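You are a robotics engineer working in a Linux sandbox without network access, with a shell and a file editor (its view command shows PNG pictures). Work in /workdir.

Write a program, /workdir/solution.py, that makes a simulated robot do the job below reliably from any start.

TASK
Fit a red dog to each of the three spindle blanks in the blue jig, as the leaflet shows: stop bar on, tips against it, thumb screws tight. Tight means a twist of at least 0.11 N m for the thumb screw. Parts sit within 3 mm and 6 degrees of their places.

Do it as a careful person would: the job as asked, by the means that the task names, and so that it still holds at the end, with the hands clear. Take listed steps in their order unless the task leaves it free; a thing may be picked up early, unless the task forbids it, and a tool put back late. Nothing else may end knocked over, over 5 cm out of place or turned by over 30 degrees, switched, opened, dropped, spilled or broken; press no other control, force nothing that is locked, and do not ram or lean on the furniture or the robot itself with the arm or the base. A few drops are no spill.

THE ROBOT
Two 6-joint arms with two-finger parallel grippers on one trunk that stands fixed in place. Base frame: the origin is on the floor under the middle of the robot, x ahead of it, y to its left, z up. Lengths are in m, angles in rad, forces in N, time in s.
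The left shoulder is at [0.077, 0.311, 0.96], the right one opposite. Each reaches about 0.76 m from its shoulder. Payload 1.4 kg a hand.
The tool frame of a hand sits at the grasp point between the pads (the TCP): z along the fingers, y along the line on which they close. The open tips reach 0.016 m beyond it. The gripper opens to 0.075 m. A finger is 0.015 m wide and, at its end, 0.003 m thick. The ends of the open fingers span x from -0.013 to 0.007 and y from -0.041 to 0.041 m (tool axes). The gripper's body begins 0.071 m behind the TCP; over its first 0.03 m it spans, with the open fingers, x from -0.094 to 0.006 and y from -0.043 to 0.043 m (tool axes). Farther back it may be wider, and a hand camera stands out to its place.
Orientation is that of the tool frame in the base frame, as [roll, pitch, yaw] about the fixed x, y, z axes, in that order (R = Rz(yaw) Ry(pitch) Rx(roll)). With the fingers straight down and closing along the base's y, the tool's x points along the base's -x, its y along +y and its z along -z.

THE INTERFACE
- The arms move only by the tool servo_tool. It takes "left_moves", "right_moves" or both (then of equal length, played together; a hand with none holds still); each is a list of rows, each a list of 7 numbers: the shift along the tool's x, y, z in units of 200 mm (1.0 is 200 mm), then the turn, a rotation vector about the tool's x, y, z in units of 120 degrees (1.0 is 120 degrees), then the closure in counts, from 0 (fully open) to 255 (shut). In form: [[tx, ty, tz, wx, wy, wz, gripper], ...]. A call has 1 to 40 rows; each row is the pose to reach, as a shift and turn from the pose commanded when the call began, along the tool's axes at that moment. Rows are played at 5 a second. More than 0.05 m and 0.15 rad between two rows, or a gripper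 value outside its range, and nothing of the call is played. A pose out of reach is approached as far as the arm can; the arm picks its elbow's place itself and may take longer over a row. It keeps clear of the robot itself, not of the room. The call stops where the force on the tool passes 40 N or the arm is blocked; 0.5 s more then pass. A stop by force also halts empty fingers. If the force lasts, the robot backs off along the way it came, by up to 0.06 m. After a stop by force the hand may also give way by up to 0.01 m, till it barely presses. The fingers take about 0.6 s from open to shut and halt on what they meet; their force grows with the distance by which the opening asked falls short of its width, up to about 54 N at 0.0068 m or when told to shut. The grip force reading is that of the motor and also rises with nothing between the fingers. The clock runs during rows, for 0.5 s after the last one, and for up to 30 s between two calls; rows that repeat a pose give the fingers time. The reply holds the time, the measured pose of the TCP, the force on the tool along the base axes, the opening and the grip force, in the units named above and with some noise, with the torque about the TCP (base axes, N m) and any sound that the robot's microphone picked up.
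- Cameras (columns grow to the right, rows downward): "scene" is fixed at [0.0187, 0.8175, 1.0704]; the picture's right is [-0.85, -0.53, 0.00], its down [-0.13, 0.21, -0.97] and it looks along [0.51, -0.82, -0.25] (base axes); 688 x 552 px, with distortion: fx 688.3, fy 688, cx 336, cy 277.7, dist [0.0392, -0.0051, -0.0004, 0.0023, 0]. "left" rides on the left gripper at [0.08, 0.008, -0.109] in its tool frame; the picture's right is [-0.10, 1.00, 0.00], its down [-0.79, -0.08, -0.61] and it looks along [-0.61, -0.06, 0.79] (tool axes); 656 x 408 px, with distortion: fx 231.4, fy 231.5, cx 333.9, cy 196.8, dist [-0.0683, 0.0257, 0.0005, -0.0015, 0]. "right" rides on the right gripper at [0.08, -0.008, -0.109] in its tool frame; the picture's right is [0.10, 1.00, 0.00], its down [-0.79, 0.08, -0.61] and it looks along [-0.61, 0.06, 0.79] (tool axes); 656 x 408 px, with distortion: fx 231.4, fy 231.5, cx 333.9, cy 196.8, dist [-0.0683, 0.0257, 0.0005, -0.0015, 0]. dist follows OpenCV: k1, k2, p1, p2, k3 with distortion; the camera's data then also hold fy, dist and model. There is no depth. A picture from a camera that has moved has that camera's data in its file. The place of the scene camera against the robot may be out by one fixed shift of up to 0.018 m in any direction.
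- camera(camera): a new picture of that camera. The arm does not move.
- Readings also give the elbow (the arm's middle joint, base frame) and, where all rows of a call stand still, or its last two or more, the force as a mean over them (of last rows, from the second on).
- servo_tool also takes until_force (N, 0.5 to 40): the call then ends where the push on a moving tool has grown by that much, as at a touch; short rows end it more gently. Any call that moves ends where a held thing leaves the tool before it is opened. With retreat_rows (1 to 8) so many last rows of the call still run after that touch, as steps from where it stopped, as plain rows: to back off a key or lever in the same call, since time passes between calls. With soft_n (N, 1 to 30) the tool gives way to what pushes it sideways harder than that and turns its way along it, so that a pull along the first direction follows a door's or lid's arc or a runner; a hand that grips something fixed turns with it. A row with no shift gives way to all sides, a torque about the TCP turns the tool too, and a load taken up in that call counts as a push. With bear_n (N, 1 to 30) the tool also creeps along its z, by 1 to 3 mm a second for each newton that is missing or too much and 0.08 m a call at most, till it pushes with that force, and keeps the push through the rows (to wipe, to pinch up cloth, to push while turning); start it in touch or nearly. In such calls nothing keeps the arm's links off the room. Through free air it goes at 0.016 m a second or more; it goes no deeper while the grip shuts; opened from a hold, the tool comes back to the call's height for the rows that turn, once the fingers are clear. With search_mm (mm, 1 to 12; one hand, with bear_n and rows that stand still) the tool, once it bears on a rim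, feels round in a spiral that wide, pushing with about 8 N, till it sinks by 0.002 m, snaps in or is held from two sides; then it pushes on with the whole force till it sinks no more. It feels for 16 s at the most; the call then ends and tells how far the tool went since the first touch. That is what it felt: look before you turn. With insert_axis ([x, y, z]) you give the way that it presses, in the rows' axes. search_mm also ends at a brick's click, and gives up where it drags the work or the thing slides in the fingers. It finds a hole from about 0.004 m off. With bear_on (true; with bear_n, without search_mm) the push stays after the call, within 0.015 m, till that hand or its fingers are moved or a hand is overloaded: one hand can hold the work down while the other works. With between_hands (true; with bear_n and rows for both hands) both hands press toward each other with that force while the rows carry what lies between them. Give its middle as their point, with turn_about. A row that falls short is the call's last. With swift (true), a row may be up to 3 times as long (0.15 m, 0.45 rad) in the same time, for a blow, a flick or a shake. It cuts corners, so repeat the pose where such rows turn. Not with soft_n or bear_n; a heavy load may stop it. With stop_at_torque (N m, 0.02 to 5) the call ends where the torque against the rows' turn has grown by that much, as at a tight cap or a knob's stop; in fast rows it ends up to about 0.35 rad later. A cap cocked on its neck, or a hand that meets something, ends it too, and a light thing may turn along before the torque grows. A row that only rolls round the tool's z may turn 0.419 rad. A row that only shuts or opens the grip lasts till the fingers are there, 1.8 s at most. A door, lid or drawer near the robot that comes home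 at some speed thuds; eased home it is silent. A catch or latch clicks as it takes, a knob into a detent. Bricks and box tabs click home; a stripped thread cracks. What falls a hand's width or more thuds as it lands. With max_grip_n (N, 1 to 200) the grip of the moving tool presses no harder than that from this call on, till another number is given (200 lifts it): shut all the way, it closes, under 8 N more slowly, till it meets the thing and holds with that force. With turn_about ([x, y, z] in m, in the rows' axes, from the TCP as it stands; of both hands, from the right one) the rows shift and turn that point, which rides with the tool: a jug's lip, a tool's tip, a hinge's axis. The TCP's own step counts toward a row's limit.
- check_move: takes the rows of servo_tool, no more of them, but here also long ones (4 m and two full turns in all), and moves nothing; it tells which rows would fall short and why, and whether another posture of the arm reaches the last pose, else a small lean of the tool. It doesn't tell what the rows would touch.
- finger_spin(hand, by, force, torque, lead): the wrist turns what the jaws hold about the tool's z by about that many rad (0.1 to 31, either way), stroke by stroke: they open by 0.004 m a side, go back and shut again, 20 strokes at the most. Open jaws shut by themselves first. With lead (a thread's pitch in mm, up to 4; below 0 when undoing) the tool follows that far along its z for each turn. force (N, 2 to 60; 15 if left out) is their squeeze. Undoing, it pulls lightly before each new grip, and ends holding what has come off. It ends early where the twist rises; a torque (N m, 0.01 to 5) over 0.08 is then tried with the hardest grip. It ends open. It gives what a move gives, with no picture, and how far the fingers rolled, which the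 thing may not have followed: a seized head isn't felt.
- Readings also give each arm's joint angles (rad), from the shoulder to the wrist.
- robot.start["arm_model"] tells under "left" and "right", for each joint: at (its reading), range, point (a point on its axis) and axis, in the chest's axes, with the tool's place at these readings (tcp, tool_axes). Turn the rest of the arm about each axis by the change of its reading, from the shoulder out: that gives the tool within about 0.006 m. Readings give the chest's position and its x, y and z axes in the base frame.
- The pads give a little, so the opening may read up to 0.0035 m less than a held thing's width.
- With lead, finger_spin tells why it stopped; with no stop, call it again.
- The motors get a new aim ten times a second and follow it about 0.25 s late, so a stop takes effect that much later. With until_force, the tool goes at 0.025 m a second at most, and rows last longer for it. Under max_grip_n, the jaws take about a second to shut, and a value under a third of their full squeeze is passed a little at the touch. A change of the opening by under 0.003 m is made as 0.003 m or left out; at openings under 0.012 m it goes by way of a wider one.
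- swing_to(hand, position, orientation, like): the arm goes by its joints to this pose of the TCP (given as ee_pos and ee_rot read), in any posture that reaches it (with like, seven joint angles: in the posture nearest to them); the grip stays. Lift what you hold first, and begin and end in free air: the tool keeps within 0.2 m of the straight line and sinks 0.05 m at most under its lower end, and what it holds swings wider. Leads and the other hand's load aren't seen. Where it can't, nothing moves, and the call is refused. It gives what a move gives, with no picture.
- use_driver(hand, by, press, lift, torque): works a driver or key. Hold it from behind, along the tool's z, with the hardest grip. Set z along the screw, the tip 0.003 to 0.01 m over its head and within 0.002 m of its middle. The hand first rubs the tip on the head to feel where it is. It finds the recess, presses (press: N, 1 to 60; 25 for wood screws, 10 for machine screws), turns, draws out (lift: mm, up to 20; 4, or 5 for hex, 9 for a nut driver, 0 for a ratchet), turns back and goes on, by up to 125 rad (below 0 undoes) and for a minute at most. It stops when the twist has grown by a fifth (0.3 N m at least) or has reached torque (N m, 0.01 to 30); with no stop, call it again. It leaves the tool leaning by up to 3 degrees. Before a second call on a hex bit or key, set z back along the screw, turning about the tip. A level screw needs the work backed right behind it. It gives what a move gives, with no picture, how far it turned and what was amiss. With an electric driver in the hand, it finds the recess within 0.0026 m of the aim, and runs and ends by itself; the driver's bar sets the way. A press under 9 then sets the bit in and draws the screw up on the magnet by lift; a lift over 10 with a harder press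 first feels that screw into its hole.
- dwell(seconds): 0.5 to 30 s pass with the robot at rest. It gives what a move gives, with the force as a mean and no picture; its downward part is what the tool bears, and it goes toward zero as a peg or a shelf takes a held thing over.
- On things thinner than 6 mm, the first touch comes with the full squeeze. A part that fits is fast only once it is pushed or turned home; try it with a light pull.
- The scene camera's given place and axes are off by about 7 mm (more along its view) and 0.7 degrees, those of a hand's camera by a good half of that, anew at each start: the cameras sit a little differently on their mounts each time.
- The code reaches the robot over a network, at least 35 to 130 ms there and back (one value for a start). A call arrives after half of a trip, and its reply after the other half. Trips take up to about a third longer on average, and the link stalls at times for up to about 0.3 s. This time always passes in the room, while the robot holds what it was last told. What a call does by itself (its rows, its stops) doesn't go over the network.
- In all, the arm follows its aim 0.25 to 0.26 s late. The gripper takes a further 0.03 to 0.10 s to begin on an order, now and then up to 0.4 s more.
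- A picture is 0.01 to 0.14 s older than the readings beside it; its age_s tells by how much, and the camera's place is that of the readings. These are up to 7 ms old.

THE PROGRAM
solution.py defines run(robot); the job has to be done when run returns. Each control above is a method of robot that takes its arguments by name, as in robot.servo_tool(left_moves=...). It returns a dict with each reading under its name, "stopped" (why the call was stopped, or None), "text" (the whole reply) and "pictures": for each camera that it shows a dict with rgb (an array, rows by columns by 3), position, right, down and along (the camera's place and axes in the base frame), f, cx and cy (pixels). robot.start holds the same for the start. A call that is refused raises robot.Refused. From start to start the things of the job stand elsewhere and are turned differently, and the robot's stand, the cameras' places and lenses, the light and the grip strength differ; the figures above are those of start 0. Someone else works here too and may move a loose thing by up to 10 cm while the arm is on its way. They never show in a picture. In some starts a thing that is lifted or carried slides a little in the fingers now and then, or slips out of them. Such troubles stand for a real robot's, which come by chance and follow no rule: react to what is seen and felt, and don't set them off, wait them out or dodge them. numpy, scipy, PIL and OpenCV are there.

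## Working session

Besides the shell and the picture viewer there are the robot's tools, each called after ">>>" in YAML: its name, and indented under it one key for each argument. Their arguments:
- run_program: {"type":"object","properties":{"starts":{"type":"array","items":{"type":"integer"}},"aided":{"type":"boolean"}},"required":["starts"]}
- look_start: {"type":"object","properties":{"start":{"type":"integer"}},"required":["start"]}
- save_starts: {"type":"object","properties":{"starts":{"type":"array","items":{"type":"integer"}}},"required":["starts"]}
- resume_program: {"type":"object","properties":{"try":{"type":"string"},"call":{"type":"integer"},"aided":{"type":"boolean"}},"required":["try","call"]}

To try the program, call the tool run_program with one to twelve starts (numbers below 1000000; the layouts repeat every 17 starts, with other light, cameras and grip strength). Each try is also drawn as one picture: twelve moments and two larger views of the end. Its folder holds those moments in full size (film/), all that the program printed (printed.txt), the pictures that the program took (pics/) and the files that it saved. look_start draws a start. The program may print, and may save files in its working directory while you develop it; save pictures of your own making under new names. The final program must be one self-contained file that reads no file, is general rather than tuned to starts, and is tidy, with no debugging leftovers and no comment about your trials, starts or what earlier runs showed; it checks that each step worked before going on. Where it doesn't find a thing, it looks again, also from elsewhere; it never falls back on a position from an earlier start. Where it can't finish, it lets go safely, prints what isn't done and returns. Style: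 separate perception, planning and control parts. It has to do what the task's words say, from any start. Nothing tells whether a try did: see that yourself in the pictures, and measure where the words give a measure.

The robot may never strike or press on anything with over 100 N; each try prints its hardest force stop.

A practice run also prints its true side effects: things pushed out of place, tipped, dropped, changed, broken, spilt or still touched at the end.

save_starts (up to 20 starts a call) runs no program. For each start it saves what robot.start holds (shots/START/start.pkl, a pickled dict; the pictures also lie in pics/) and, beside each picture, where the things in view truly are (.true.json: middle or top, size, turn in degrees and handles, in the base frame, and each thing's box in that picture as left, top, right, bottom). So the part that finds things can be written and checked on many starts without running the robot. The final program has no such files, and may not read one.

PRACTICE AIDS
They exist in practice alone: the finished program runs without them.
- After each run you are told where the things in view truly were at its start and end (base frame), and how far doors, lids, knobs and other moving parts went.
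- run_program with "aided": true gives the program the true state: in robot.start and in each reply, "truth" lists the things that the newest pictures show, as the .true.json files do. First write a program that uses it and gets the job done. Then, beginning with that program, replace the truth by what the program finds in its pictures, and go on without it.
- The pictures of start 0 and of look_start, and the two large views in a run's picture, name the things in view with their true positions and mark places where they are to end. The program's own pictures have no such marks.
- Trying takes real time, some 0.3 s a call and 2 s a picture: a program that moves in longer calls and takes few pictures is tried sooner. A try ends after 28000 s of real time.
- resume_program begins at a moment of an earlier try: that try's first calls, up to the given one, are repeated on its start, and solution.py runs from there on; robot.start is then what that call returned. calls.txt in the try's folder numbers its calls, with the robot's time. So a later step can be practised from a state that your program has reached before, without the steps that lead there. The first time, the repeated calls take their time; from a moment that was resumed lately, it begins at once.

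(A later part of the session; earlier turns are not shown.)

```bash
cd /workdir; sed -n 38,620p solution.py
```

```text
# ======================================================================================
# Basics: geometry and kinematics
# ======================================================================================

def unit(v):
    v = np.asarray(v, float)
    return v / (norm(v, axis=-1, keepdims=True) + 1e-12)


def across(axis):
    """Two unit vectors square to an axis and to each other."""
    first = unit(np.cross(axis, np.eye(3)[np.argmin(np.abs(axis))]))
    return first, np.cross(unit(axis), first)


def shift(vector):
    """The pose of a shift, or the poses of many."""
    vector = np.asarray(vector, float)
    pose = np.tile(np.eye(4), vector.shape[:-1] + (1, 1))
    pose[..., :3, 3] = vector
    return pose


def turn(axis, angle=1.0):
    """The pose of a turn about an axis through the origin, or the poses of many."""
    vector = np.asarray(angle, float)[..., None] * np.asarray(axis, float)
    pose = np.tile(np.eye(4), vector.shape[:-1] + (1, 1))
    matrices = Rotation.from_rotvec(vector.reshape(-1, 3)).as_matrix()
    pose[..., :3, :3] = matrices.reshape(vector.shape[:-1] + (3, 3))
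    return pose


def carry(pose, points):
    """Points of a pose's own frame, in the frame that the pose is given in."""
    return np.asarray(points, float) @ pose[:3, :3].T + pose[:3, 3]


def carry_all(poses, points):
    """Points as each of many poses carries them."""
    return points @ np.swapaxes(poses[:, :3, :3], 1, 2) + poses[:, None, :3, 3]


def nudge(pose, twist):
    """Turns a pose about its own origin and shifts it, both along the base axes."""
    moved = turn(twist[:3]) @ pose
    moved[:3, 3] = pose[:3, 3] + twist[3:]
    return moved


def swivel(pose, point, spin):
    """Turns a pose about a point of the base frame."""
    return shift(point) @ turn(spin) @ shift(-point) @ pose


def twist_between(start, end):
    """The twist that nudges one pose, or many, to others."""
    change = end[..., :3, :3] @ np.swapaxes(start[..., :3, :3], -1, -2)
    spin = Rotation.from_matrix(change.reshape(-1, 3, 3)).as_rotvec().reshape(change.shape[:-1])
    return np.concatenate([spin, end[..., :3, 3] - start[..., :3, 3]], -1)


def angle_between(a, b):
    return np.arccos(np.clip(np.sum(unit(a) * unit(b), axis=-1), -1, 1))


def heading(vector):
    """The angle of a vector about z."""
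    return np.arctan2(vector[..., 1], vector[..., 0])


def grid(*axes):
    """Every combination of one value from each of some lists, as rows."""
    return np.stack(np.meshgrid(*axes, indexing='ij'), -1).reshape(-1, len(axes))


FINGERS_DOWN = turn(Y, np.pi)

# The arm's build: link lengths, joint ranges, and each link's mass (kg) and centre of mass.
UPPER_ARM, FOREARM = 0.264, np.hypot(0.245, 0.06)
ELBOW_STRAIGHT = np.pi / 2 - np.arctan2(0.245, 0.06)
WRIST_DROP = 0.074
WRIST_TO_TCP = np.array([-0.044, 0, -0.1663])
JOINT_LOW = np.array([-2.583, -1.535, ELBOW_STRAIGHT, -1.535, 0.035, -2.059])
JOINT_HIGH = np.array([3.019, 2.059, 3.054, 1.535, 3.106, 2.059])
LINK_MASSES = ((1.2, (0, 0, 0.13)), (0.9, (0.12, 0, 0.05)), (0.45, (0, 0, -0.05)),
               (0.4, (0, 0, -0.02)), (0.75, (-0.035, 0, -0.1)))


def mirror(side):
    return 1 if side == 'left' else -1


class Chain:
    """The kinematics of one arm on a trunk that may stand a little askew."""

    def __init__(self, side, trunk=np.eye(4), offsets=np.zeros(6)):
        self.sign, self.offsets = mirror(side), offsets
        self.base = shift(0.96 * Z) @ trunk @ shift([0.06, 0.3 * self.sign, 0])

    def moved(self, pose):
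        """The same arm with its base carried by a pose."""
        chain = copy.copy(self)
        chain.base = pose @ self.base
        return chain

    def links(self, joints):
        """Poses of shoulder, elbow, forearm end, wrist and tool."""
        q = np.moveaxis(np.asarray(joints, float), -1, 0)
        shoulder = self.base @ turn(Z, -self.sign * q[0]) @ shift(0.02 * X) @ turn(Y, q[1])
        elbow = shoulder @ shift(UPPER_ARM * Z) @ turn(Y, q[2] - np.pi / 2)
        forearm = elbow @ shift([0.245, 0, 0.06]) @ turn(Y, q[3] - np.pi / 2)
        wrist = forearm @ shift(-WRIST_DROP * Z) @ turn(X, self.sign * (q[4] - np.pi / 2))
        tool = wrist @ turn(Z, self.sign * q[5]) @ shift(WRIST_TO_TCP) @ FINGERS_DOWN
        return shoulder, elbow, forearm, wrist, tool

    def tool(self, joints):
        return self.links(joints)[-1]

    def joints(self, pose):
        """Joint angles that give a tool pose (or many); not a number where it is out of reach."""
        hand = inv(self.base) @ pose @ FINGERS_DOWN
        wrist = hand[..., :3, 3] - hand[..., :3, :3] @ WRIST_TO_TCP
        bearing = heading(wrist)
        local = turn(Z, -bearing) @ hand
        swing = np.arcsin(np.clip(-local[..., 1, 2], -1, 1))
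        pitch = np.arctan2(local[..., 0, 2], local[..., 2, 2])
        roll = np.arctan2(local[..., 1, 0], local[..., 1, 1])
        out = np.hypot(wrist[..., 0], wrist[..., 1]) - 0.02 + WRIST_DROP * np.sin(pitch)
        up = wrist[..., 2] + WRIST_DROP * np.cos(pitch)
        cosine = (out ** 2 + up ** 2 - UPPER_ARM ** 2 - FOREARM ** 2) / (2 * UPPER_ARM * FOREARM)
        bend = np.arccos(np.where(np.abs(cosine) <= 1, cosine, np.nan))
        lean = np.arctan2(out, up) - np.arctan2(FOREARM * np.sin(bend),
                                                UPPER_ARM + FOREARM * np.cos(bend))
        elbow = bend + ELBOW_STRAIGHT
        return np.stack([-self.sign * bearing, lean, elbow, pitch - lean - elbow + np.pi,
                         self.sign * swing + np.pi / 2, self.sign * roll], -1)

    def room(self, joints):
        """How far the joints are from their limits and the elbow is from straight."""
        room = np.minimum(joints - self.offsets - JOINT_LOW, JOINT_HIGH + self.offsets - joints)
        room[..., 2] -= 0.4
        return np.nan_to_num(room.min(-1), nan=-1.0)

    def jacobian(self, joints):
        """The tool's twist per radian of each joint, a row to a joint."""
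        tools = self.tool(np.asarray(joints)[..., None, :] + 1e-5 * np.eye(7, 6))
        return twist_between(tools[..., 6:, :, :], tools[..., :6, :, :]) / 1e-5

    def weight_torques(self, joints):
        """Roughly the torques that the arm's own weight puts on its joints."""
        links = self.links(np.asarray(joints)[..., None, :] + 1e-4 * np.eye(7, 6))
        energy = sum(9.8 * mass * (link @ (*middle, 1))[..., 2]
                     for link, (mass, middle) in zip(links, LINK_MASSES))
        return (energy[..., 6:] - energy[..., :6]) / 1e-4


# ======================================================================================
# Basics: drawings of the things and of the hands
# ======================================================================================

class Shape:
    """A drawing made in mm and kept in m: edges for the cameras, convex solids for clearance.

    An edge point with a radius stands for the flank of a cylinder around that point.
    """

    def __init__(self, step):
        self.step = step
        self.strokes, self.solids, self.corners, self.colours = [], [], [], []

    def stroke(self, points, directions, radius=0.0):
        """Adds one edge, as points with their directions."""
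        number = np.full(len(points), len(self.strokes))
        self.strokes.append((points * MM, np.broadcast_to(directions, points.shape),
                             np.full(len(points), radius * MM), number))

    def line(self, start, end, radius=0.0):
        start, end = np.array(start, float), np.array(end, float)
        count = max(1, round(norm(end - start) / self.step))
        share = (np.arange(count)[:, None] + 0.5) / count
        self.stroke(start + share * (end - start), unit(end - start), radius)

    def chain(self, points, closed=True):
        for k in range(len(points) - (not closed)):
            self.line(points[k], points[(k + 1) % len(points)])

    def arc(self, centre, plane, radius, first=0.0, last=2 * np.pi):
        count = max(8, round((last - first) * radius / self.step))
        angle = first + (np.arange(count)[:, None] + 0.5) * (last - first) / count
        u, v = plane
        self.stroke(centre + radius * (np.cos(angle) * u + np.sin(angle) * v),
                    np.cos(angle) * v - np.sin(angle) * u)

    def solid(self, points, colour=None):
        """Adds the convex hull of some points, without any edges."""
        hull = ConvexHull(np.array(points, float))
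        self.solids.append(np.unique(hull.equations.round(5), axis=0) * [1, 1, 1, MM])
        self.corners.append(hull.points[hull.vertices] * MM)
        self.colours.append(colour)

    def prism(self, outline, offset, foot=True):
        """The edges of an outline swept along an offset; foot tells whether its start shows."""
        near = np.array(outline, float)
        if foot:
            self.chain(near)
        self.chain(near + offset)
        for corner in near:
            self.line(corner, corner + offset)

    def box(self, x, y, z, foot=False, colour=None):
        outline = [(x[i], y[j], z[0]) for i, j in ((0, 0), (1, 0), (1, 1), (0, 1))]
        self.prism(outline, (z[1] - z[0]) * Z, foot)
        self.solid(grid(x, y, z), colour)

    def cylinder(self, start, end, radius, colour=None):
        """Adds a round solid, without any edges."""
        u, v = across(np.subtract(end, start))
        angle = np.arange(16)[:, None] * np.pi / 8
        rim = radius * (np.cos(angle) * u + np.sin(angle) * v)
        self.solid(np.r_[start + rim, end + rim], colour)

    def rod(self, start, end, radius, rims=(True, True), colour=None):
        """A cylinder with its two flanks, and with those of its rims that show."""
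        for flank in (radius, -radius):
            self.line(start, end, flank)
        for drawn, centre in zip(rims, (start, end)):
            if drawn:
                self.arc(centre, across(np.subtract(end, start)), radius)
        self.cylinder(start, end, radius, colour)

    def notched_plate(self, place, thickness, half_length, foot, top, pitch, half_width, depth):
        """An upright plate with three V notches; place maps (along, through, up) to a point."""
        crest = [(-half_length, top)]
        for middle in (-pitch, 0, pitch):
            crest += [(middle - half_width, top), (middle, top - depth), (middle + half_width, top)]
        crest += [(half_length, top)]
        outline = [(-half_length, foot)] + crest + [(half_length, foot)]
        self.prism([place(a, 0, up) for a, up in outline],
                   np.subtract(place(0, thickness, 0), place(0, 0, 0)))
        for k in range(0, 12, 3):
            tooth = crest[max(k - 1, 0):k + 3]
            tooth += [(tooth[0][0], 0), (tooth[-1][0], 0)]
            self.solid([place(a, t, up) for a, up in tooth for t in (0, thickness)])

    def finish(self):
        """Gathers the edges into arrays and works out the bounds."""
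        if self.strokes:
            self.points, self.directions, self.radii, self.numbers = (
                np.concatenate(column) for column in zip(*self.strokes))
        self.spheres = [(c.mean(0), norm(c - c.mean(0), axis=1).max()) for c in self.corners]
        every = np.concatenate(self.corners)
        self.low, self.high = every.min(0), every.max(0)
        self.middle, self.size = (self.low + self.high) / 2, norm(self.high - self.low) / 2
        return self

    def skin(self, spacing):
        """Points spread over the faces of the solids, and the solid that each lies on."""
        points, owners = [], []
        for number, corners in enumerate(self.corners):
            spread = []
            for a, b, c in corners[ConvexHull(corners).simplices]:
                count = int(max(norm(b - a), norm(c - a), norm(c - b)) / spacing * 2) + 1
                shares = grid(*[np.linspace(0, 1, count + 1)] * 2)
                spread.append(a + shares[shares.sum(1) < 1.001] @ [b - a, c - a])
            spread = np.concatenate(spread)
            kept = np.unique((spread / spacing).round(), axis=0, return_index=True)[1]
            points.append(np.r_[corners, spread[kept]])
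            owners.append(np.full(len(points[-1]), number))
        return np.concatenate(points), np.concatenate(owners)

    def edge_points(self, eye, chosen=slice(None)):
        """Where the edges lie for an eye at a point of the shape's frame."""
        points, directions = self.points[chosen], self.directions[chosen]
        radii = self.radii[chosen, None]
        sight = eye - points
        sight -= directions * np.sum(sight * directions, axis=1, keepdims=True)
        sine = np.clip(np.abs(radii) / (norm(sight, axis=1, keepdims=True) + 1e-9), 0, 1)
        sight = unit(sight)
        return (points + radii * np.sqrt(1 - sine ** 2) * np.cross(directions, sight)
                + np.abs(radii) * sine * sight)

    def hides(self, eye, points, swell):
        """Which points the solids hide from an eye, all in the shape's frame."""
        hidden = np.zeros(len(points), bool)
        rays = points - eye
        lengths = norm(rays, axis=1) + 1e-9
        for planes, (centre, radius) in zip(self.solids, self.spheres):
            along = np.clip(rays @ (centre - eye) / lengths ** 2, 0, 1)
            near = np.nonzero(norm(eye + along[:, None] * rays - centre, axis=1)
                              < radius + abs(swell))[0]
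            if len(near):
                slope = rays[near] @ planes[:, :3].T
                slope[slope == 0] = 1e-12
                crossing = (swell - planes[:, :3] @ eye - planes[:, 3]) / slope
                enters = np.where(slope < 0, crossing, 0).max(1)
                leaves = np.where(slope > 0, crossing, 1).min(1)
                hidden[near] |= np.maximum(enters, 0) < np.minimum(leaves, 1)
        return hidden

    def distances(self, points, limit):
        """Distance of each point from the solids, up to a limit; below zero inside."""
        result = np.full(len(points), limit)
        near = np.nonzero(((points > self.low - limit) & (points < self.high + limit)).all(1))[0]
        if len(near):
            for planes in self.solids:
                outside = (points[near] @ planes[:, :3].T + planes[:, 3]).max(1)
                result[near] = np.minimum(result[near], outside)
        return result


# Measures of the jig, the boards and the parts, in mm.
SLOT_X = (55.0, 0.0, -55.0)
SLOT_TOP, PIN_BLOCK_TOP, PIN_TOP, BORE_HEIGHT, BLANK_HEIGHT = 47.0, 44.0, 72.5, 59.1, 58.2
PIN_X, PIN_Y = 27.5, 26.0
BOARD_TOP, DOG_RAIL_TOP, SCREW_RAIL_TOP = 10.0, 46.0, 32.0
RAIL_X = (60.0, 0.0, -60.0)
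RACK_Y, RACK_HEIGHT = (-50.0, 0.0, 50.0), 30.0
DOG_TOP, DOG_TAIL, DOG_ON_EDGE = 16.4, 45.0, 78.3 * DEG
HEAD_RADIUS, HEAD_HEIGHT, COLLAR_END, SCREW_LENGTH = 11.0, 11.0, 15.4, 34.6
BLANK_LENGTH, BLANK_COLLAR = 140.0, 115.0
LEVEL = (X, Y)


def draw_jig():
    """Origin on the table under the middle slot; x along the slots, y toward the pins."""
    shape = Shape(2.5)
    shape.box((-94.4, 94.4), (-127.5, 51.3), (0, 11.6), colour='blue')
    shape.box((-74.9, 74.9), (-11.05, 11.05), (11.6, SLOT_TOP), colour='blue')
    shape.box((-74.9, 74.9), (18.1, 33.7), (11.6, PIN_BLOCK_TOP), colour='blue')
    for x in SLOT_X:
        shape.chain([(x + 3.33 * i, 6.28 * j, SLOT_TOP)
                     for i, j in ((-1, -1), (1, -1), (1, 1), (-1, 1))])
    for x in (-PIN_X, PIN_X):
        shape.rod((x, PIN_Y, PIN_BLOCK_TOP), (x, PIN_Y, PIN_TOP - 1.6), 4, (False, True))
        shape.arc((x, PIN_Y, PIN_TOP), LEVEL, 2.5)
    for face in (-30.1, -92.15):
        shape.notched_plate(lambda a, t, up: (a, face + t, up), 6.25, 71.1, 11.6, 59.7,
                            SLOT_X[0], 6.94, 7.1)
    for x, y in grid((-85.15, 85.15), (-118.25, 42.05)):
        shape.arc((x, y, 14), LEVEL, 4.36)
    return shape.finish()


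def draw_dog_board(stocked):
    """Origin on the table under the middle dog; x along the rails."""
    shape = Shape(3)
    for x in RAIL_X if stocked else ():
        bore = np.array([x, 0, DOG_RAIL_TOP + 12])
        shape.rod(bore - 5.9 * X, bore + 5.9 * X, 12.1, colour='red')
    shape.box((-100, 100), (-105, 105), (0, BOARD_TOP), colour='wood')
    shape.box((-85, 85), (-14, 14), (BOARD_TOP, DOG_RAIL_TOP), colour='wood')
    shape.box((-85, 85), (-84, -56), (BOARD_TOP, SCREW_RAIL_TOP), colour='wood')
    for x in RAIL_X:
        shape.arc((x, -70, SCREW_RAIL_TOP), LEVEL, 3.4)
    return shape.finish()


def draw_blank_board(stocked):
    """Origin on the table under the middle blank; x along the blanks, toward their collars."""
    shape = Shape(3)
    for y in RACK_Y if stocked else ():
        tip = np.array([-BLANK_LENGTH / 2, y, RACK_HEIGHT])
        shape.rod(tip, tip + BLANK_COLLAR * X, 4, (True, False), 'steel')
        shape.rod(tip + BLANK_COLLAR * X, tip + BLANK_LENGTH * X, 5.8, colour='steel')
    shape.box((-100, 100), (-105, 105), (0, BOARD_TOP), colour='wood')
    for face in (-54, 30):
        shape.notched_plate(lambda a, t, up: (face + t, a, up), 8, 66, BOARD_TOP, 31.4,
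                            RACK_Y[2], 6.9, 7.0)
    return shape.finish()


def draw_leaflet():
    """Origin on the table under the middle of the sheet's lower edge; x away from the reader."""
    shape = Shape(6)
    sheet = [(0, -210, 2), (0, 210, 2), (138, 210, 265), (138, -210, 265)]
    shape.chain(sheet)
    shape.solid(sheet + [(4, -210, 0), (4, 210, 0), (190, -210, 0), (190, 210, 0)], 'white')
    return shape.finish()


def draw_bar():
    """Origin in the middle; y along the bar, z along its holes."""
    shape = Shape(2)
    shape.box((-8, 8), (-70, 70), (-11, 11), foot=True, colour='yellow')
    for y, z in grid((-PIN_X, PIN_X), (-11, 11)):
        shape.arc((0, y, z), LEVEL, 4.27)
    return shape.finish()


def draw_dog():
    """Origin in the bore; x along the bore, z toward the threaded hole."""
    shape = Shape(1)
    half, radius, boss, tail = 5.9, 12.1, 7.05, 3.0
    upper, lower = np.arccos(boss / radius), np.arccos(tail / radius)
    for x in (-half, half):
        shape.arc((x, 0, 0), (Y, Z), radius, -lower, upper)
        shape.arc((x, 0, 0), (Y, Z), radius, np.pi - upper, np.pi + lower)
        shape.arc((x, 0, 0), (Y, Z), 4.3)
        for sign in (-1, 1):
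            shape.line((x, sign * boss, radius * np.sin(upper)), (x, sign * boss, DOG_TOP))
            shape.line((x, sign * tail, -radius * np.sin(lower)), (x, sign * tail, -DOG_TAIL))
    shape.rod((-half, 0, 0), (half, 0, 0), radius, (False, False), 'red')
    for width, z in ((boss, DOG_TOP), (tail, -DOG_TAIL)):
        shape.chain([(i * half, j * width, z) for i, j in ((-1, -1), (1, -1), (1, 1), (-1, 1))])
        shape.solid(grid((-half, half), (-width, width), (0, z)), 'red')
    shape.arc((0, 0, DOG_TOP), LEVEL, 2.8)
    return shape.finish()


def draw_blank():
    """Origin in the middle; z from the tip toward the collar."""
    shape = Shape(1.5)
    half = BLANK_LENGTH / 2
    shape.rod((1 - half) * Z, (BLANK_COLLAR - half) * Z, 4, (True, False), 'steel')
    shape.rod((BLANK_COLLAR - half) * Z, (half - 1.4) * Z, 5.8, colour='steel')
    for end, chamfer, radius in ((-half, -1, 3), (half, 1.4, 4.4)):
        shape.arc(end * Z, LEVEL, radius)
        shape.cylinder((end - chamfer) * Z, end * Z, radius, 'steel')
    return shape.finish()


def draw_screw():
    """Origin in the middle of the head; z from the tip toward the head."""
    shape = Shape(1)
    top = HEAD_HEIGHT / 2
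    shape.rod(top * Z, -top * Z, HEAD_RADIUS, colour='yellow')
    shape.rod(-top * Z, (top - COLLAR_END) * Z, 5.2, (False, True), 'yellow')
    shape.rod((top - COLLAR_END) * Z, (top - SCREW_LENGTH) * Z, 2.5, (False, True), 'steel')
    return shape.finish()


def draw_furniture():
    """The table, the robot's own stand and the cabinet to its right, in the base frame."""
    shape = Shape(10)
    shape.solid(grid((150, 1200), (-900, 900), (600, TABLE_TOP / MM)))
    shape.solid(grid((-200, 175), (-450, 450), (600, 930)))
    shape.solid(grid((430, 1200), (-1200, -560), (600, 1100)))
    return shape.finish()


def draw_worktop():
    """The part of the table's top on which things are looked for, in the base frame."""
    shape = Shape(10)
    shape.solid(grid((215, 950), (-560, 650), (TABLE_TOP / MM - 1, TABLE_TOP / MM)))
    return shape.finish()


def draw_unknown():
    """Where things may stand before the table has been surveyed, in the base frame."""
    shape = Shape(10)
    shape.solid(grid((150, 1200), (-900, 900), (600, 785)))
    shape.solid([(x, y, z) for x, z in ((680, 740), (800, 1010), (1200, 740), (1200, 1010))
                 for y in (-900, 900)])
    return shape.finish()


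# Rows of z, back edge x, inner face y and outer face y, measured from the pad.
FINGER_PROFILE = np.array([(16, -3, 0, 3.2), (4, -16.7, 0.4, 5.2), (-8, -26.9, 0.9, 6.9),
                           (-30, -45.4, 2, 15.4), (-48, -62, 2.8, 22.6), (-66, -94, 3.7, 25)])


def draw_finger(sign):
    """One finger in the tool frame, with the gripper shut."""
    shape = Shape(1.2)
    z, back, inner, outer = FINGER_PROFILE.T
    front = 6.8 + (16 - z) * 0.01
    shape.chain(np.c_[front, sign * outer, z][:5], closed=False)
    shape.chain(np.c_[back, sign * (inner - 0.2), z][:4], closed=False)
    shape.chain(np.c_[front, sign * (inner - 0.2), z][1:], closed=False)
    shape.line((front[0], sign * 0.7, z[0]), (front[0], sign * 2.7, z[0]))
    shape.line((front[0] - 1, 0, z[0]), (back[0], 0, z[0]))
    rings = [[(front[k], sign * inner[k], z[k]), (front[k], sign * outer[k], z[k]),
              (back[k], sign * inner[k], z[k]), (back[k], sign * max(3, 0.6 * outer[k]), z[k])]
             for k in range(len(z))]
    for upper, lower in zip(rings, rings[1:]):
        shape.solid(upper + lower)
    return shape.finish()


def draw_hand():
    """The gripper's body and the wrist, in the tool frame."""
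    shape = Shape(5)
    shape.solid(grid((-94, 7), (-50, 50), (-101, -64)))
    shape.cylinder((-44, 0, -101), (-44, 0, -200), 38)
    return shape.finish()


CAMERA_SEAT = np.array([80, 0, -109])


def draw_camera():
    """The hand camera and its stalk, in the tool frame."""
    shape = Shape(5)
    shape.solid(carry(turn(Y, -37.6 * DEG), grid((-15, 15), (-23, 23), (-28, 2))) + CAMERA_SEAT)
    shape.cylinder((85, 0, -118), (-10, 0, -125), 9)
    return shape.finish()


def draw_link(*points):
    """A link of the arm, as a thick tube through some points."""
    shape = Shape(10)
    for start, end in zip(points, points[1:]):
        shape.cylinder(start, end, 42)
    return shape.finish()


SHAPES = {'jig': draw_jig(), 'dog board': draw_dog_board(False),
          'full dog board': draw_dog_board(True), 'blank board': draw_blank_board(False),
          'full blank board': draw_blank_board(True),
          'leaflet': draw_leaflet(), 'bar': draw_bar(), 'dog': draw_dog(), 'blank': draw_blank(),
          'screw': draw_screw(), 'furniture': draw_furniture(), 'hand': draw_hand(),
          'camera': draw_camera(), 'finger+': draw_finger(1), 'finger-': draw_finger(-1),
          'worktop': draw_worktop(), 'unknown': draw_unknown(),
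          'upper arm': draw_link((0, 0, 0), (0, 0, 290)),
          'forearm': draw_link((-30, 0, 0), (50, 0, 60), (280, 0, 60)),
          'wrist': draw_link((0, 0, 20), (0, 0, -100))}
SKINS = {kind: SHAPES[kind].skin(spacing * MM) for kind, spacing in (
    ('bar', 4), ('dog', 3), ('blank', 3), ('screw', 2.5), ('finger+', 4), ('finger-', 4),
    ('hand', 12), ('camera', 8), ('jig', 12), ('dog board', 12), ('blank board', 12),
    ('full dog board', 12), ('full blank board', 12),
    ('leaflet', 30), ('worktop', 30), ('upper arm', 40), ('forearm', 30), ('wrist', 20))}


@dataclass(eq=False)
class Thing:
    """A drawing at a pose; a part is seated once it is known to be in its place on the jig."""
    kind: str
    pose: np.ndarray
    seated: bool = False

    @property
    def shape(self):
        return SHAPES[self.kind]

    @property
    def middle(self):
        return carry(self.pose, self.shape.middle)

    @property
    def lengthwise(self):
        """The direction in which the thing is longest."""
        return self.pose[:3, np.argmax(self.shape.high - self.shape.low)]

    def at(self, pose):
        return Thing(self.kind, pose)


def hand_things(pose, gap):
    """Fingers, body and camera of a hand at a tool pose."""
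    return [Thing('finger+', pose @ shift(gap / 2 * Y)),
            Thing('finger-', pose @ shift(-gap / 2 * Y)),
            Thing('hand', pose), Thing('camera', pose)]


def arm_things(chain, joints, gap):
    """The hand and the links of an arm in a posture."""
    *links, _, tool = chain.links(joints)
    return hand_things(tool, gap) + [Thing(kind, pose) for kind, pose
                                     in zip(('upper arm', 'forearm', 'wrist'), links)]


FURNITURE, WORKTOP = Thing('furniture', np.eye(4)), Thing('worktop', np.eye(4))


def skin_of(things):
    """Points on the faces of some things, in the base frame."""
    return np.concatenate([carry(thing.pose, SKINS[thing.kind][0]) for thing in things])


def distances(points, things, limit):
    """The distance of each point from the nearest of some things, up to a limit."""
    low, high = points.min(0) - limit, points.max(0) + limit
    least = np.full(len(points), limit)
    for thing in things:
        middle = thing.middle
        if norm(middle - np.clip(middle, low, high)) < thing.shape.size:
            least = np.minimum(least, thing.shape.distances(carry(inv(thing.pose), points), limit))
    return least


# ======================================================================================
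```

```bash
cd /workdir; sed -n 620,1070p solution.py
```

```text
# ======================================================================================
# Perception: pictures and outlines
# ======================================================================================

def stiffness(turns, shifts):
    """The weight matrix of a belief in a pose, from its standard deviations."""
    return np.diag(1 / np.r_[np.broadcast_to(turns, 3), np.broadcast_to(shifts, 3)] ** 2)


FREE = stiffness(20 * DEG, 15 * MM)
FIXED = stiffness(0.001 * DEG, 0.001 * MM)
EDGE_NOISE = 1.0  # in pixels
SECTORS = 8  # edge directions that are told apart
UNTOLD = 0.375  # the trace of a colour where a picture cannot tell, between 0 and 1


def disc(radius):
    return cv2.getStructuringElement(cv2.MORPH_ELLIPSE, (2 * radius + 1,) * 2)


def white_balance(picture):
    """Gains that undo a hand camera's colour cast, by the grey gripper at the picture's foot."""
    red, _, blue = np.asarray(picture['rgb'])[-80:, 270:400].mean((0, 1))
    return np.float32((1.05 * blue / red) ** (0.43 * (X - Z)))


def colour_mask(image, name):
    """The pixels that have a named colour, whatever their brightness."""
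    red, green, blue = np.moveaxis(cv2.GaussianBlur(image, (0, 0), 0.7) + 2, -1, 0)
    top = np.maximum(np.maximum(red, green), blue)
    low = np.minimum(np.minimum(red, green), blue)
    yellow = (np.minimum(red, green) - blue > 0.45 * top) & (red > 0.95 * green) & (top > 25)
    scarlet = (red > 1.75 * green) & (red > 1.75 * blue) & (top > 25)
    grey = top - low < 0.25 * top
    return {'yellow': yellow, 'red': scarlet,
            'blue': (blue > 1.45 * red) & (blue > 1.12 * green) & (top > 25),
            'wood': (red > 1.08 * green) & (red > 1.3 * blue) & (top > 25) & ~yellow & ~scarlet,
            'white': grey & (top > 70), 'steel': (top - low < 0.18 * top) & (top > 45)}[name]


class Shot:
    """One picture of a hand camera, with the belief in where that camera was."""

    def __init__(self, picture, balance, side, readings, gap, bystanders):
        self.side, self.readings, self.gap, self.bystanders = side, readings, gap, bystanders
        self.rgb, self.balance = np.asarray(picture['rgb'], np.uint8), balance
        self.lens = np.array([[picture['f'], 0, picture['cx']],
                              [0, picture.get('fy', picture['f']), picture['cy']], [0, 0, 1.0]])
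        self.distortion = np.array(picture.get('dist', np.zeros(5)), float)
        self.pose, self.weight = np.eye(4), FIXED
        self.covered = np.zeros(self.rgb.shape[:2], bool)

    @property
    def eye(self):
        return self.pose[:3, 3]

    @functools.lru_cache(3)
    def image(self):
        return self.rgb * self.balance

    @functools.lru_cache(60)
    def colour(self, name):
        return colour_mask(self.image(), name)

    def pixels(self, points, pose=None):
        """Pixels of base frame points; far outside the picture for those behind the lens."""
        pose = self.pose if pose is None else pose
        local = (points - pose[:3, 3]) @ pose[:3, :3]
        depth = np.maximum(local[..., 2], 1e-3)
        x, y = np.clip(local[..., 0] / depth, -2.5, 2.5), np.clip(local[..., 1] / depth, -2.5, 2.5)
        k1, k2, p1, p2, k3 = self.distortion
        r2 = x * x + y * y
        gain = 1 + r2 * (k1 + r2 * (k2 + r2 * k3))
        bent = np.stack([x * gain + 2 * p1 * x * y + p2 * (r2 + 2 * x * x),
                         y * gain + p1 * (r2 + 2 * y * y) + 2 * p2 * x * y], -1)
        pixels = bent * np.diag(self.lens)[:2] + self.lens[:2, 2]
        return np.where(local[..., 2:] > 0.015, pixels, -1e4)

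    def ray(self, pixel):
        """The direction in which a pixel looks, in the base frame."""
        flat = cv2.undistortPoints(np.array([[pixel]], float), self.lens, self.distortion).ravel()
        return unit(self.pose[:3, :3] @ np.r_[flat, 1])

    def cells(self, pixels):
        """Row and column of each pixel, and whether it is in the open part of the picture."""
        height, width = self.covered.shape
        column = np.clip(np.rint(pixels[..., 0]), 0, width - 1).astype(int)
        row = np.clip(np.rint(pixels[..., 1]), 0, height - 1).astype(int)
        inside = (column > 2) & (column < width - 3) & (row > 2) & (row < height - 3)
        return row, column, inside & ~self.covered[row, column]

    def silhouette(self, things, swell, colours=None):
        """The pixels that some things, or their solids of some colours, take up; swollen a bit."""
        mask = np.zeros(self.covered.shape, np.uint8)
        for thing in things:
            points, owners = SKINS[thing.kind]
            for owner, colour in enumerate(thing.shape.colours):
                if colours is None or colour in colours:
                    pixels = self.pixels(carry(thing.pose, points[owners == owner]))
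                    pixels = pixels[np.abs(pixels).max(1) < 900].round().astype(np.int32)
                    if len(pixels) > 2:
                        cv2.fillConvexPoly(mask, cv2.convexHull(pixels), 1)
        return cv2.dilate(mask, disc(swell)) > 0

    def traces(self, colour, scenery):
        """1 where a colour shows that the scenery does not explain, 0 where it does not show."""
        shown = self.colour(colour).astype(np.uint8)
        explained = self.silhouette(scenery, 4, [colour]) | self.silhouette(scenery, 12, ['white'])
        if colour == 'steel':
            shown = cv2.dilate(shown, disc(1))
            explained |= cv2.erode(self.silhouette([WORKTOP], 0).astype(np.uint8), disc(8)) == 0
            jigs = [thing for thing in scenery if thing.kind == 'jig']
            explained |= self.silhouette(jigs, 4, [None])
        untold = self.covered | self.silhouette(self.bystanders, 4) | explained & (shown > 0)
        return np.where(untold, np.float32(UNTOLD), shown)

    def sample(self, values, points):
        """A map's values where some points appear."""
        row, column, inside = self.cells(self.pixels(points))
        return np.where(inside, values[row, column], UNTOLD)

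    @functools.lru_cache(9)
    def edge_maps(self, slack):
        """For each sector of directions: is there an edge that way within some pixels?"""
        smooth = cv2.GaussianBlur(self.image(), (0, 0), 0.8)
        du, dv = cv2.Sobel(smooth, -1, 1, 0) / 8, cv2.Sobel(smooth, -1, 0, 1) / 8
        slopes = [norm(du * np.float32(np.cos(a)) + dv * np.float32(np.sin(a)), axis=2)
                  for a in np.arange(SECTORS) * np.pi / SECTORS]
        maps = []
        for k, slope in enumerate(slopes):
            sharp = np.maximum(slope - slopes[k - SECTORS // 2] - 0.5, 0)
            near = cv2.dilate(sharp / (sharp + 4), disc(slack))
            maps.append((255 * cv2.GaussianBlur(near, (0, 0), 0.5 + slack / 2)).astype(np.uint8))
        return np.array(maps)

    def find_edges(self, pixels, normals, reach, shiny, knurled):
        """The offset along each normal to the likeliest edge, and that edge's clarity.

        shiny is 1 or -1 where a steel rod lies that way along the normal. Its highlights pass
        for edges, so only hue counts in a wide search and wherever it gets brighter inward.
        On a knurled flank the grooves do, so changes of shade count for little.
        """
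        steps = np.arange(-reach - 1.5, reach + 1.51, 0.5)
        tangents = normals @ [[0, -1], [1, 0]]
        profile = 0
        for aside in (-1, 0, 1):
            spots = (pixels + aside * tangents)[:, None] + steps[:, None] * normals[:, None]
            profile = profile + cv2.remap(self.image(), spots.astype(np.float32), None,
                                          cv2.INTER_CUBIC, borderMode=cv2.BORDER_REPLICATE) / 3
        change = profile[:, 3:] - profile[:, :-3]
        brighter = change.mean(2, keepdims=True)
        glare = brighter * shiny[:, None, None] > 0 if reach < 3 else shiny.any()
        change = np.where(glare, 1.8 * change - 1.75 * brighter, change)
        hue = unit(profile[knurled, 3:] + profile[knurled, :-3])
        shading = hue * np.sum(change[knurled] * hue, axis=2, keepdims=True)
        change[knurled] = 1.8 * change[knurled] - 1.75 * shading
        slope = norm(change, axis=2) / 1.5
        middles = (steps[4:-1] + steps[1:-4]) / 2
        before, here, after = slope[:, :-2], slope[:, 1:-1], slope[:, 2:]
        offsets = middles + 0.25 * (before - after) / np.minimum(before - 2 * here + after, -1e-6)
        merit = ((here >= before) & (here > after) & (here > 2)) * here / (here + 12)
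        merit = merit * np.exp(-0.5 * (middles / (0.8 * reach)) ** 2)
        best = np.arange(len(pixels)), merit.argmax(1)
        found = merit[best] > 0
        return np.where(found, offsets[best], 0), found * here[best] ** 2 / (here[best] ** 2 + 64)


def unhidden(eye, points, things, owner=None):
    """Which points, of an owner or of none, can be seen from an eye past some things."""
    seen = np.ones(len(points), bool)
    for thing in ([owner] if owner else []) + things:
        rays = points[seen] - eye
        to_middle = thing.middle - eye
        along = np.clip(rays @ to_middle / (np.sum(rays ** 2, axis=1) + 1e-12), 0, 1)
        if (norm(along[:, None] * rays - to_middle, axis=1) < thing.shape.size).any():
            back = inv(thing.pose)
            swell = 0.7 * MM if 'finger' in thing.kind and thing is not owner else -0.15 * MM
            seen[seen] = ~thing.shape.hides(carry(back, eye), carry(back, points[seen]), swell)
    return seen


def outline(shot, view, thing, blockers, crop=True):
    """A thing's visible edge points from a camera pose, with their pixels, normals and numbers."""
    eye = view[:3, 3]
    points = carry(thing.pose, thing.shape.edge_points(carry(inv(thing.pose), eye)))
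    pixels = shot.pixels(points, view)
    chosen = np.nonzero(shot.cells(pixels)[2] if crop else pixels[:, 0] > -1e3)[0]
    chosen = chosen[unhidden(eye, points[chosen], blockers, thing)]
    ahead = points[chosen] + 1e-4 * thing.shape.directions[chosen] @ thing.pose[:3, :3].T
    normals = unit(shot.pixels(ahead, view) - pixels[chosen]) @ [[0, 1], [-1, 0]]
    return points[chosen], pixels[chosen], normals, chosen


def uncrowded(pixels, normals, strokes):
    """Which edge points have no other edge running close beside them."""
    clear = np.ones(len(pixels), bool)
    if len(pixels):
        pairs = cKDTree(pixels).query_pairs(4.0, output_type='ndarray')
        a, b = np.r_[pairs, pairs[:, ::-1]].T
        step = pixels[b] - pixels[a]
        beside = np.abs(np.sum(step * normals[a], axis=1))
        parallel = np.abs(np.sum(normals[a] * normals[b], axis=1)) > 0.8
        clear[a[(strokes[a] != strokes[b]) & parallel & (beside > 0.3) & (beside < 2.2)
                & (np.sum(step ** 2, axis=1) - beside ** 2 < 4)]] = False
    return clear


@dataclass
class Fit:
    """Poses and weights of the shots and then the things, and how well each thing matched."""
    poses: list
    weights: list
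    match: np.ndarray
    support: np.ndarray


def edge_evidence(shot, view, thing, blockers, reach):
    """Compares a thing's outline from a camera pose with the edges within a reach (pixels).

    Gives, for each visible edge point, how twists of camera and thing move it across its edge,
    the offset to the edge that was found, and that edge's clarity; None if too few are visible.
    """
    points, pixels, normals, chosen = outline(shot, view, thing, blockers)
    if reach < 3:
        kept = uncrowded(pixels, normals, thing.shape.numbers[chosen])
        points, pixels, normals, chosen = points[kept], pixels[kept], normals[kept], chosen[kept]
    if len(points) < 3:
        return None
    shiny = -np.sign(thing.shape.radii[chosen]) * (thing.kind == 'blank')
    knurled = (np.abs(thing.shape.radii[chosen]) > 0.01) & (thing.kind == 'screw')
    slope = np.stack([np.sum((shot.pixels(points + 1e-5 * axis, view) - pixels) * normals, axis=1)
                      / 1e-5 for axis in (X, Y, Z)], 1)
    effect = np.c_[-np.cross(points - view[:3, 3], slope), -slope,
                   np.cross(points - thing.pose[:3, 3], slope), slope]
    return effect, *shot.find_edges(pixels, normals, reach, shiny, knurled)


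def align(shots, things, weights, scenery=(), reaches=(5, 3, 2, 2), shot_weights=None):
    """Moves cameras and things until the things' outlines lie on the edges in the pictures.

    The weights hold them back at their present poses. The scenery only blocks the view.
    There is one round for each of the reaches, within which edges are looked for.
    """
    beliefs = [body.pose for body in list(shots) + list(things)]
    poses = list(beliefs)
    size = 6 * len(poses)
    prior = np.zeros((size, size))
    for k, weight in enumerate(list(shot_weights or [s.weight for s in shots]) + list(weights)):
        prior[6 * k:6 * k + 6, 6 * k:6 * k + 6] = weight
    for reach in reaches:
        placed = [thing.at(pose) for thing, pose in zip(things, poses[len(shots):])]
        blocks = []
        for (s, shot), (t, thing) in itertools.product(enumerate(shots), enumerate(placed)):
            blockers = placed[:t] + placed[t + 1:] + list(scenery) + shot.bystanders
            evidence = edge_evidence(shot, poses[s], thing, blockers, reach)
            if evidence:
                first = 6 * (len(shots) + t)
                blocks.append((t, np.r_[6 * s:6 * s + 6, first:first + 6], *evidence))
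        pull = prior @ np.concatenate([twist_between(*pair) for pair in zip(poses, beliefs)])
        step = np.zeros(size)
        for width in reach / np.array([1, 2, 3, 4]):
            total, push = prior.copy(), pull.copy()
            for _, columns, effect, offsets, clarity in blocks:
                trust = clarity / (1 + ((offsets - effect @ step[columns]) / width) ** 2) ** 2
                weighted = effect.T * trust / EDGE_NOISE ** 2
                total[np.ix_(columns, columns)] += weighted @ effect
                push[columns] += weighted @ offsets
            step = np.linalg.solve(total, push)
        poses = [nudge(pose, twist) for pose, twist in zip(poses, step.reshape(-1, 6))]
    hits, support = np.zeros(len(things)), np.zeros(len(things))
    for t, columns, effect, offsets, clarity in blocks:
        hits[t] += np.sum((np.abs(offsets - effect @ step[columns]) < 0.8) & (clarity > 0.1))
        support[t] += len(offsets)
    spread = inv(total)
    return Fit(poses, [inv(spread[k:k + 6, k:k + 6]) for k in range(0, size, 6)],
               hits / np.maximum(support, 1), support)


def painted_points(shot, thing, blockers):
    """Visible points of a thing's coloured faces, by colour."""
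    points, owners = SKINS[thing.kind]
    points = carry(thing.pose, points)
    colours = np.array(thing.shape.colours)[owners]
    seen = unhidden(shot.eye, points, blockers, thing)
    return {name: points[seen & (colours == name)] for name in set(thing.shape.colours) - {None}}


def colour_match(shots, thing, scenery):
    """For each of a thing's colours, the share of its visible surface that has that colour."""
    counts = {}
    for shot in shots:
        for name, points in painted_points(shot, thing, scenery + shot.bystanders).items():
            row, column, inside = shot.cells(shot.pixels(points))
            near = cv2.dilate(shot.colour(name).astype(np.uint8), np.ones((3, 3)))
            hits = near[row, column][inside].sum()
            counts[name] = counts.get(name, 0) + np.array([hits, inside.sum()])
    return {name: (hits + 1) / (count + 3) for name, (hits, count) in counts.items()}


def rate_guesses(shots, thing, offsets, scenery, slack):
    """How well a thing matches the pictures when it is shifted by each of some offsets."""
    edge_sum, edge_count, colour_sum, colour_count = np.zeros((4, len(offsets)))
    for shot in shots:
        blockers = scenery + shot.bystanders
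        points, _, normals, _ = outline(shot, shot.pose, thing, blockers, crop=False)
        thin = slice(None, None, len(points) // 150 + 1)
        sector = np.rint(heading(normals[thin]) / np.pi * SECTORS).astype(int) % SECTORS
        row, column, inside = shot.cells(shot.pixels(points[thin] + offsets[:, None]))
        edge_sum += np.sum(shot.edge_maps(slack)[sector, row, column] * inside, axis=1) / 255
        edge_count += inside.sum(1)
        for name, points in painted_points(shot, thing, blockers).items():
            thin = slice(None, None, len(points) // 80 + 1)
            row, column, inside = shot.cells(shot.pixels(points[thin] + offsets[:, None]))
            colour_sum += np.sum(shot.colour(name)[row, column] & inside, axis=1)
            colour_count += inside.sum(1)
    return edge_sum / (edge_count + 15) + 0.6 * colour_sum / (colour_count + 8)


# ======================================================================================
# Perception: where the hands and their cameras truly are
# ======================================================================================

def picture_pose(picture):
    """The camera pose that the motors' readings give."""
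    axes = np.array([picture['right'], picture['down'], picture['along']], float).T
    pose = shift(picture['position'])
    pose[:3, :3] = Rotation.from_matrix(axes).as_matrix()
    return pose


def read_pose(reply, side):
    """The tool pose that the motors' readings give."""
    pose = shift(reply[side + '_ee_pos'])
    pose[:3, :3] = Rotation.from_euler('xyz', reply[side + '_ee_rot']).as_matrix()
    return pose


# How well a camera's pose is known by the readings, before and after the calibration.
ROUGH_CAMERA = stiffness(3 * DEG, 12 * MM)
CAMERA_SCATTER = stiffness(0.3 * DEG, 1.2 * MM)

# The joints give under the arm's weight (rad per N m, beyond the usual torques), and the trunk
# may stand askew (roll, pitch, rise). The spreads tell how far the calibration may move these.
USUAL_TORQUES = np.array([0, 9, 5, 0, 0, 0])
USUAL_SAG = np.array([0, 1, 0.3, 7, 7, 1]) / 1000
SAG_SPREAD = np.array([0.1, 1, 2, 6, 10, 10]) / 1000
TRUNK_SPREAD = np.array([0.5 * DEG, 0.8 * DEG, 3 * MM])


class Calibration:
    """How one arm's true joints differ from its readings, and the true seat of its camera."""

    def __init__(self, side, given_mount):
        self.side, self.given_mount = side, given_mount
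        self.ideal = self.chain = Chain(side)
        self.mount = self.finger_mount = given_mount
        self.mount_weight = stiffness(0.5 * DEG, 6 * MM)
        self.sag, self.sightings = USUAL_SAG, []

    def errors(self, joints):
        """What has to be added to the readings in a posture, or in many."""
        return self.chain.offsets + self.sag * (self.ideal.weight_torques(joints) - USUAL_TORQUES)

    def place(self, shot):
        """Sets a shot's camera pose by the arm's readings, and marks what the hand covers."""
        tool = self.chain.tool(shot.readings + self.errors(shot.readings))
        shot.pose = tool @ self.mount
        shot.weight = CAMERA_SCATTER if len(self.sightings) > 2 else ROUGH_CAMERA
        shot.covered = shot.silhouette(
            hand_things(shot.pose @ inv(self.finger_mount), shot.gap)[:3], 2)

    def fit_mount(self, shots):
        """Finds the camera's seat from the edges of the fingers; tells how well they matched."""
        best = None
        for offset in grid((-5, 0, 5), (-5, 0, 5), (-8, 0, 8)) * MM:
            mount, weight, match = self.given_mount @ shift(offset), self.mount_weight, 0
            for shot in shots:
                shot.pose, shot.covered = mount, np.zeros_like(shot.covered)
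                fingers = hand_things(np.eye(4), shot.gap)[:2]
                fit = align([shot], fingers, [FIXED] * 2, shot_weights=[weight])
                mount, weight, match = fit.poses[0], fit.weights[0], match + fit.match.mean()
            if best is None or match > best[0]:
                best = match, mount, weight
        match, self.finger_mount, self.mount_weight = best
        self.mount = self.finger_mount
        return match / len(shots)


@dataclass
class Sighting:
    """A thing that lies on the table as a camera saw it, and the weight of that view."""
    readings: np.ndarray
    mark: Thing
    seen: np.ndarray
    weight: np.ndarray


def root(*weights):
    """What scales a twist to standard deviations, under several independent errors."""
    return np.linalg.cholesky(inv(sum(inv(weight) for weight in weights))).T


def calibrate(calibrations):
    """Fits trunk, sag, joint offsets, camera seats and the sighted things to all sightings."""
    marks = list({id(s.mark): s.mark for c in calibrations for s in c.sightings}.values())
    starts = [mark.pose for mark in marks]
    roots = [np.array([root(s.weight, CAMERA_SCATTER) for s in c.sightings]) for c in calibrations]
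    seats = [inv(root(c.mount_weight, stiffness(0.1 * DEG, 0.3 * MM))) for c in calibrations]

    def adopt(values):
        """Sets all unknowns from their values, which count in standard deviations."""
        trunk, sag, arms, places = np.split(values, [3, 9, 33])
        roll, pitch, rise = trunk * TRUNK_SPREAD
        for c, own, seat in zip(calibrations, arms.reshape(2, 12), seats):
            c.chain = Chain(c.side, shift(rise * Z) @ turn([roll, pitch, 0]), own[:6] * 2.5 * DEG)
            c.sag = USUAL_SAG + sag * SAG_SPREAD
            c.mount = nudge(c.finger_mount, seat @ own[6:])
        for mark, start, (yaw, x, y) in zip(marks, starts, 0.1 * places.reshape(-1, 3)):
            mark.pose = nudge(start, np.r_[0, 0, yaw, x, y, 0])

    def residuals(values):
        """The values themselves, and how far each camera then is from where it saw itself."""
        adopt(values)
        rows = [values]
        for c, own_roots in zip(calibrations, roots):
            if c.sightings:
                readings = np.array([s.readings for s in c.sightings])
                views = c.chain.tool(readings + c.errors(readings)) @ c.mount
                seen = np.array([s.mark.pose @ inv(s.seen) for s in c.sightings])
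                rows.append((own_roots @ twist_between(seen, views)[..., None]).ravel())
        return np.concatenate(rows)

    values = np.zeros(33 + 3 * len(marks))
    for k in range(10):
        misfit = residuals(values)
        if k % 4 == 0:
            nearby = values + 1e-4 * np.eye(len(values))
            slopes = (np.array([residuals(each) for each in nearby]) - misfit) / 1e-4
        trust = 1 / np.hypot(1, misfit / 2 * (k > 1))
        values = values - np.linalg.solve(slopes * trust @ slopes.T, slopes * trust @ misfit)
    adopt(values)


# ======================================================================================
# Perception: the things on the table
# ======================================================================================

@dataclass(eq=False)
class Kind:
    """What to expect of a kind of thing.
```

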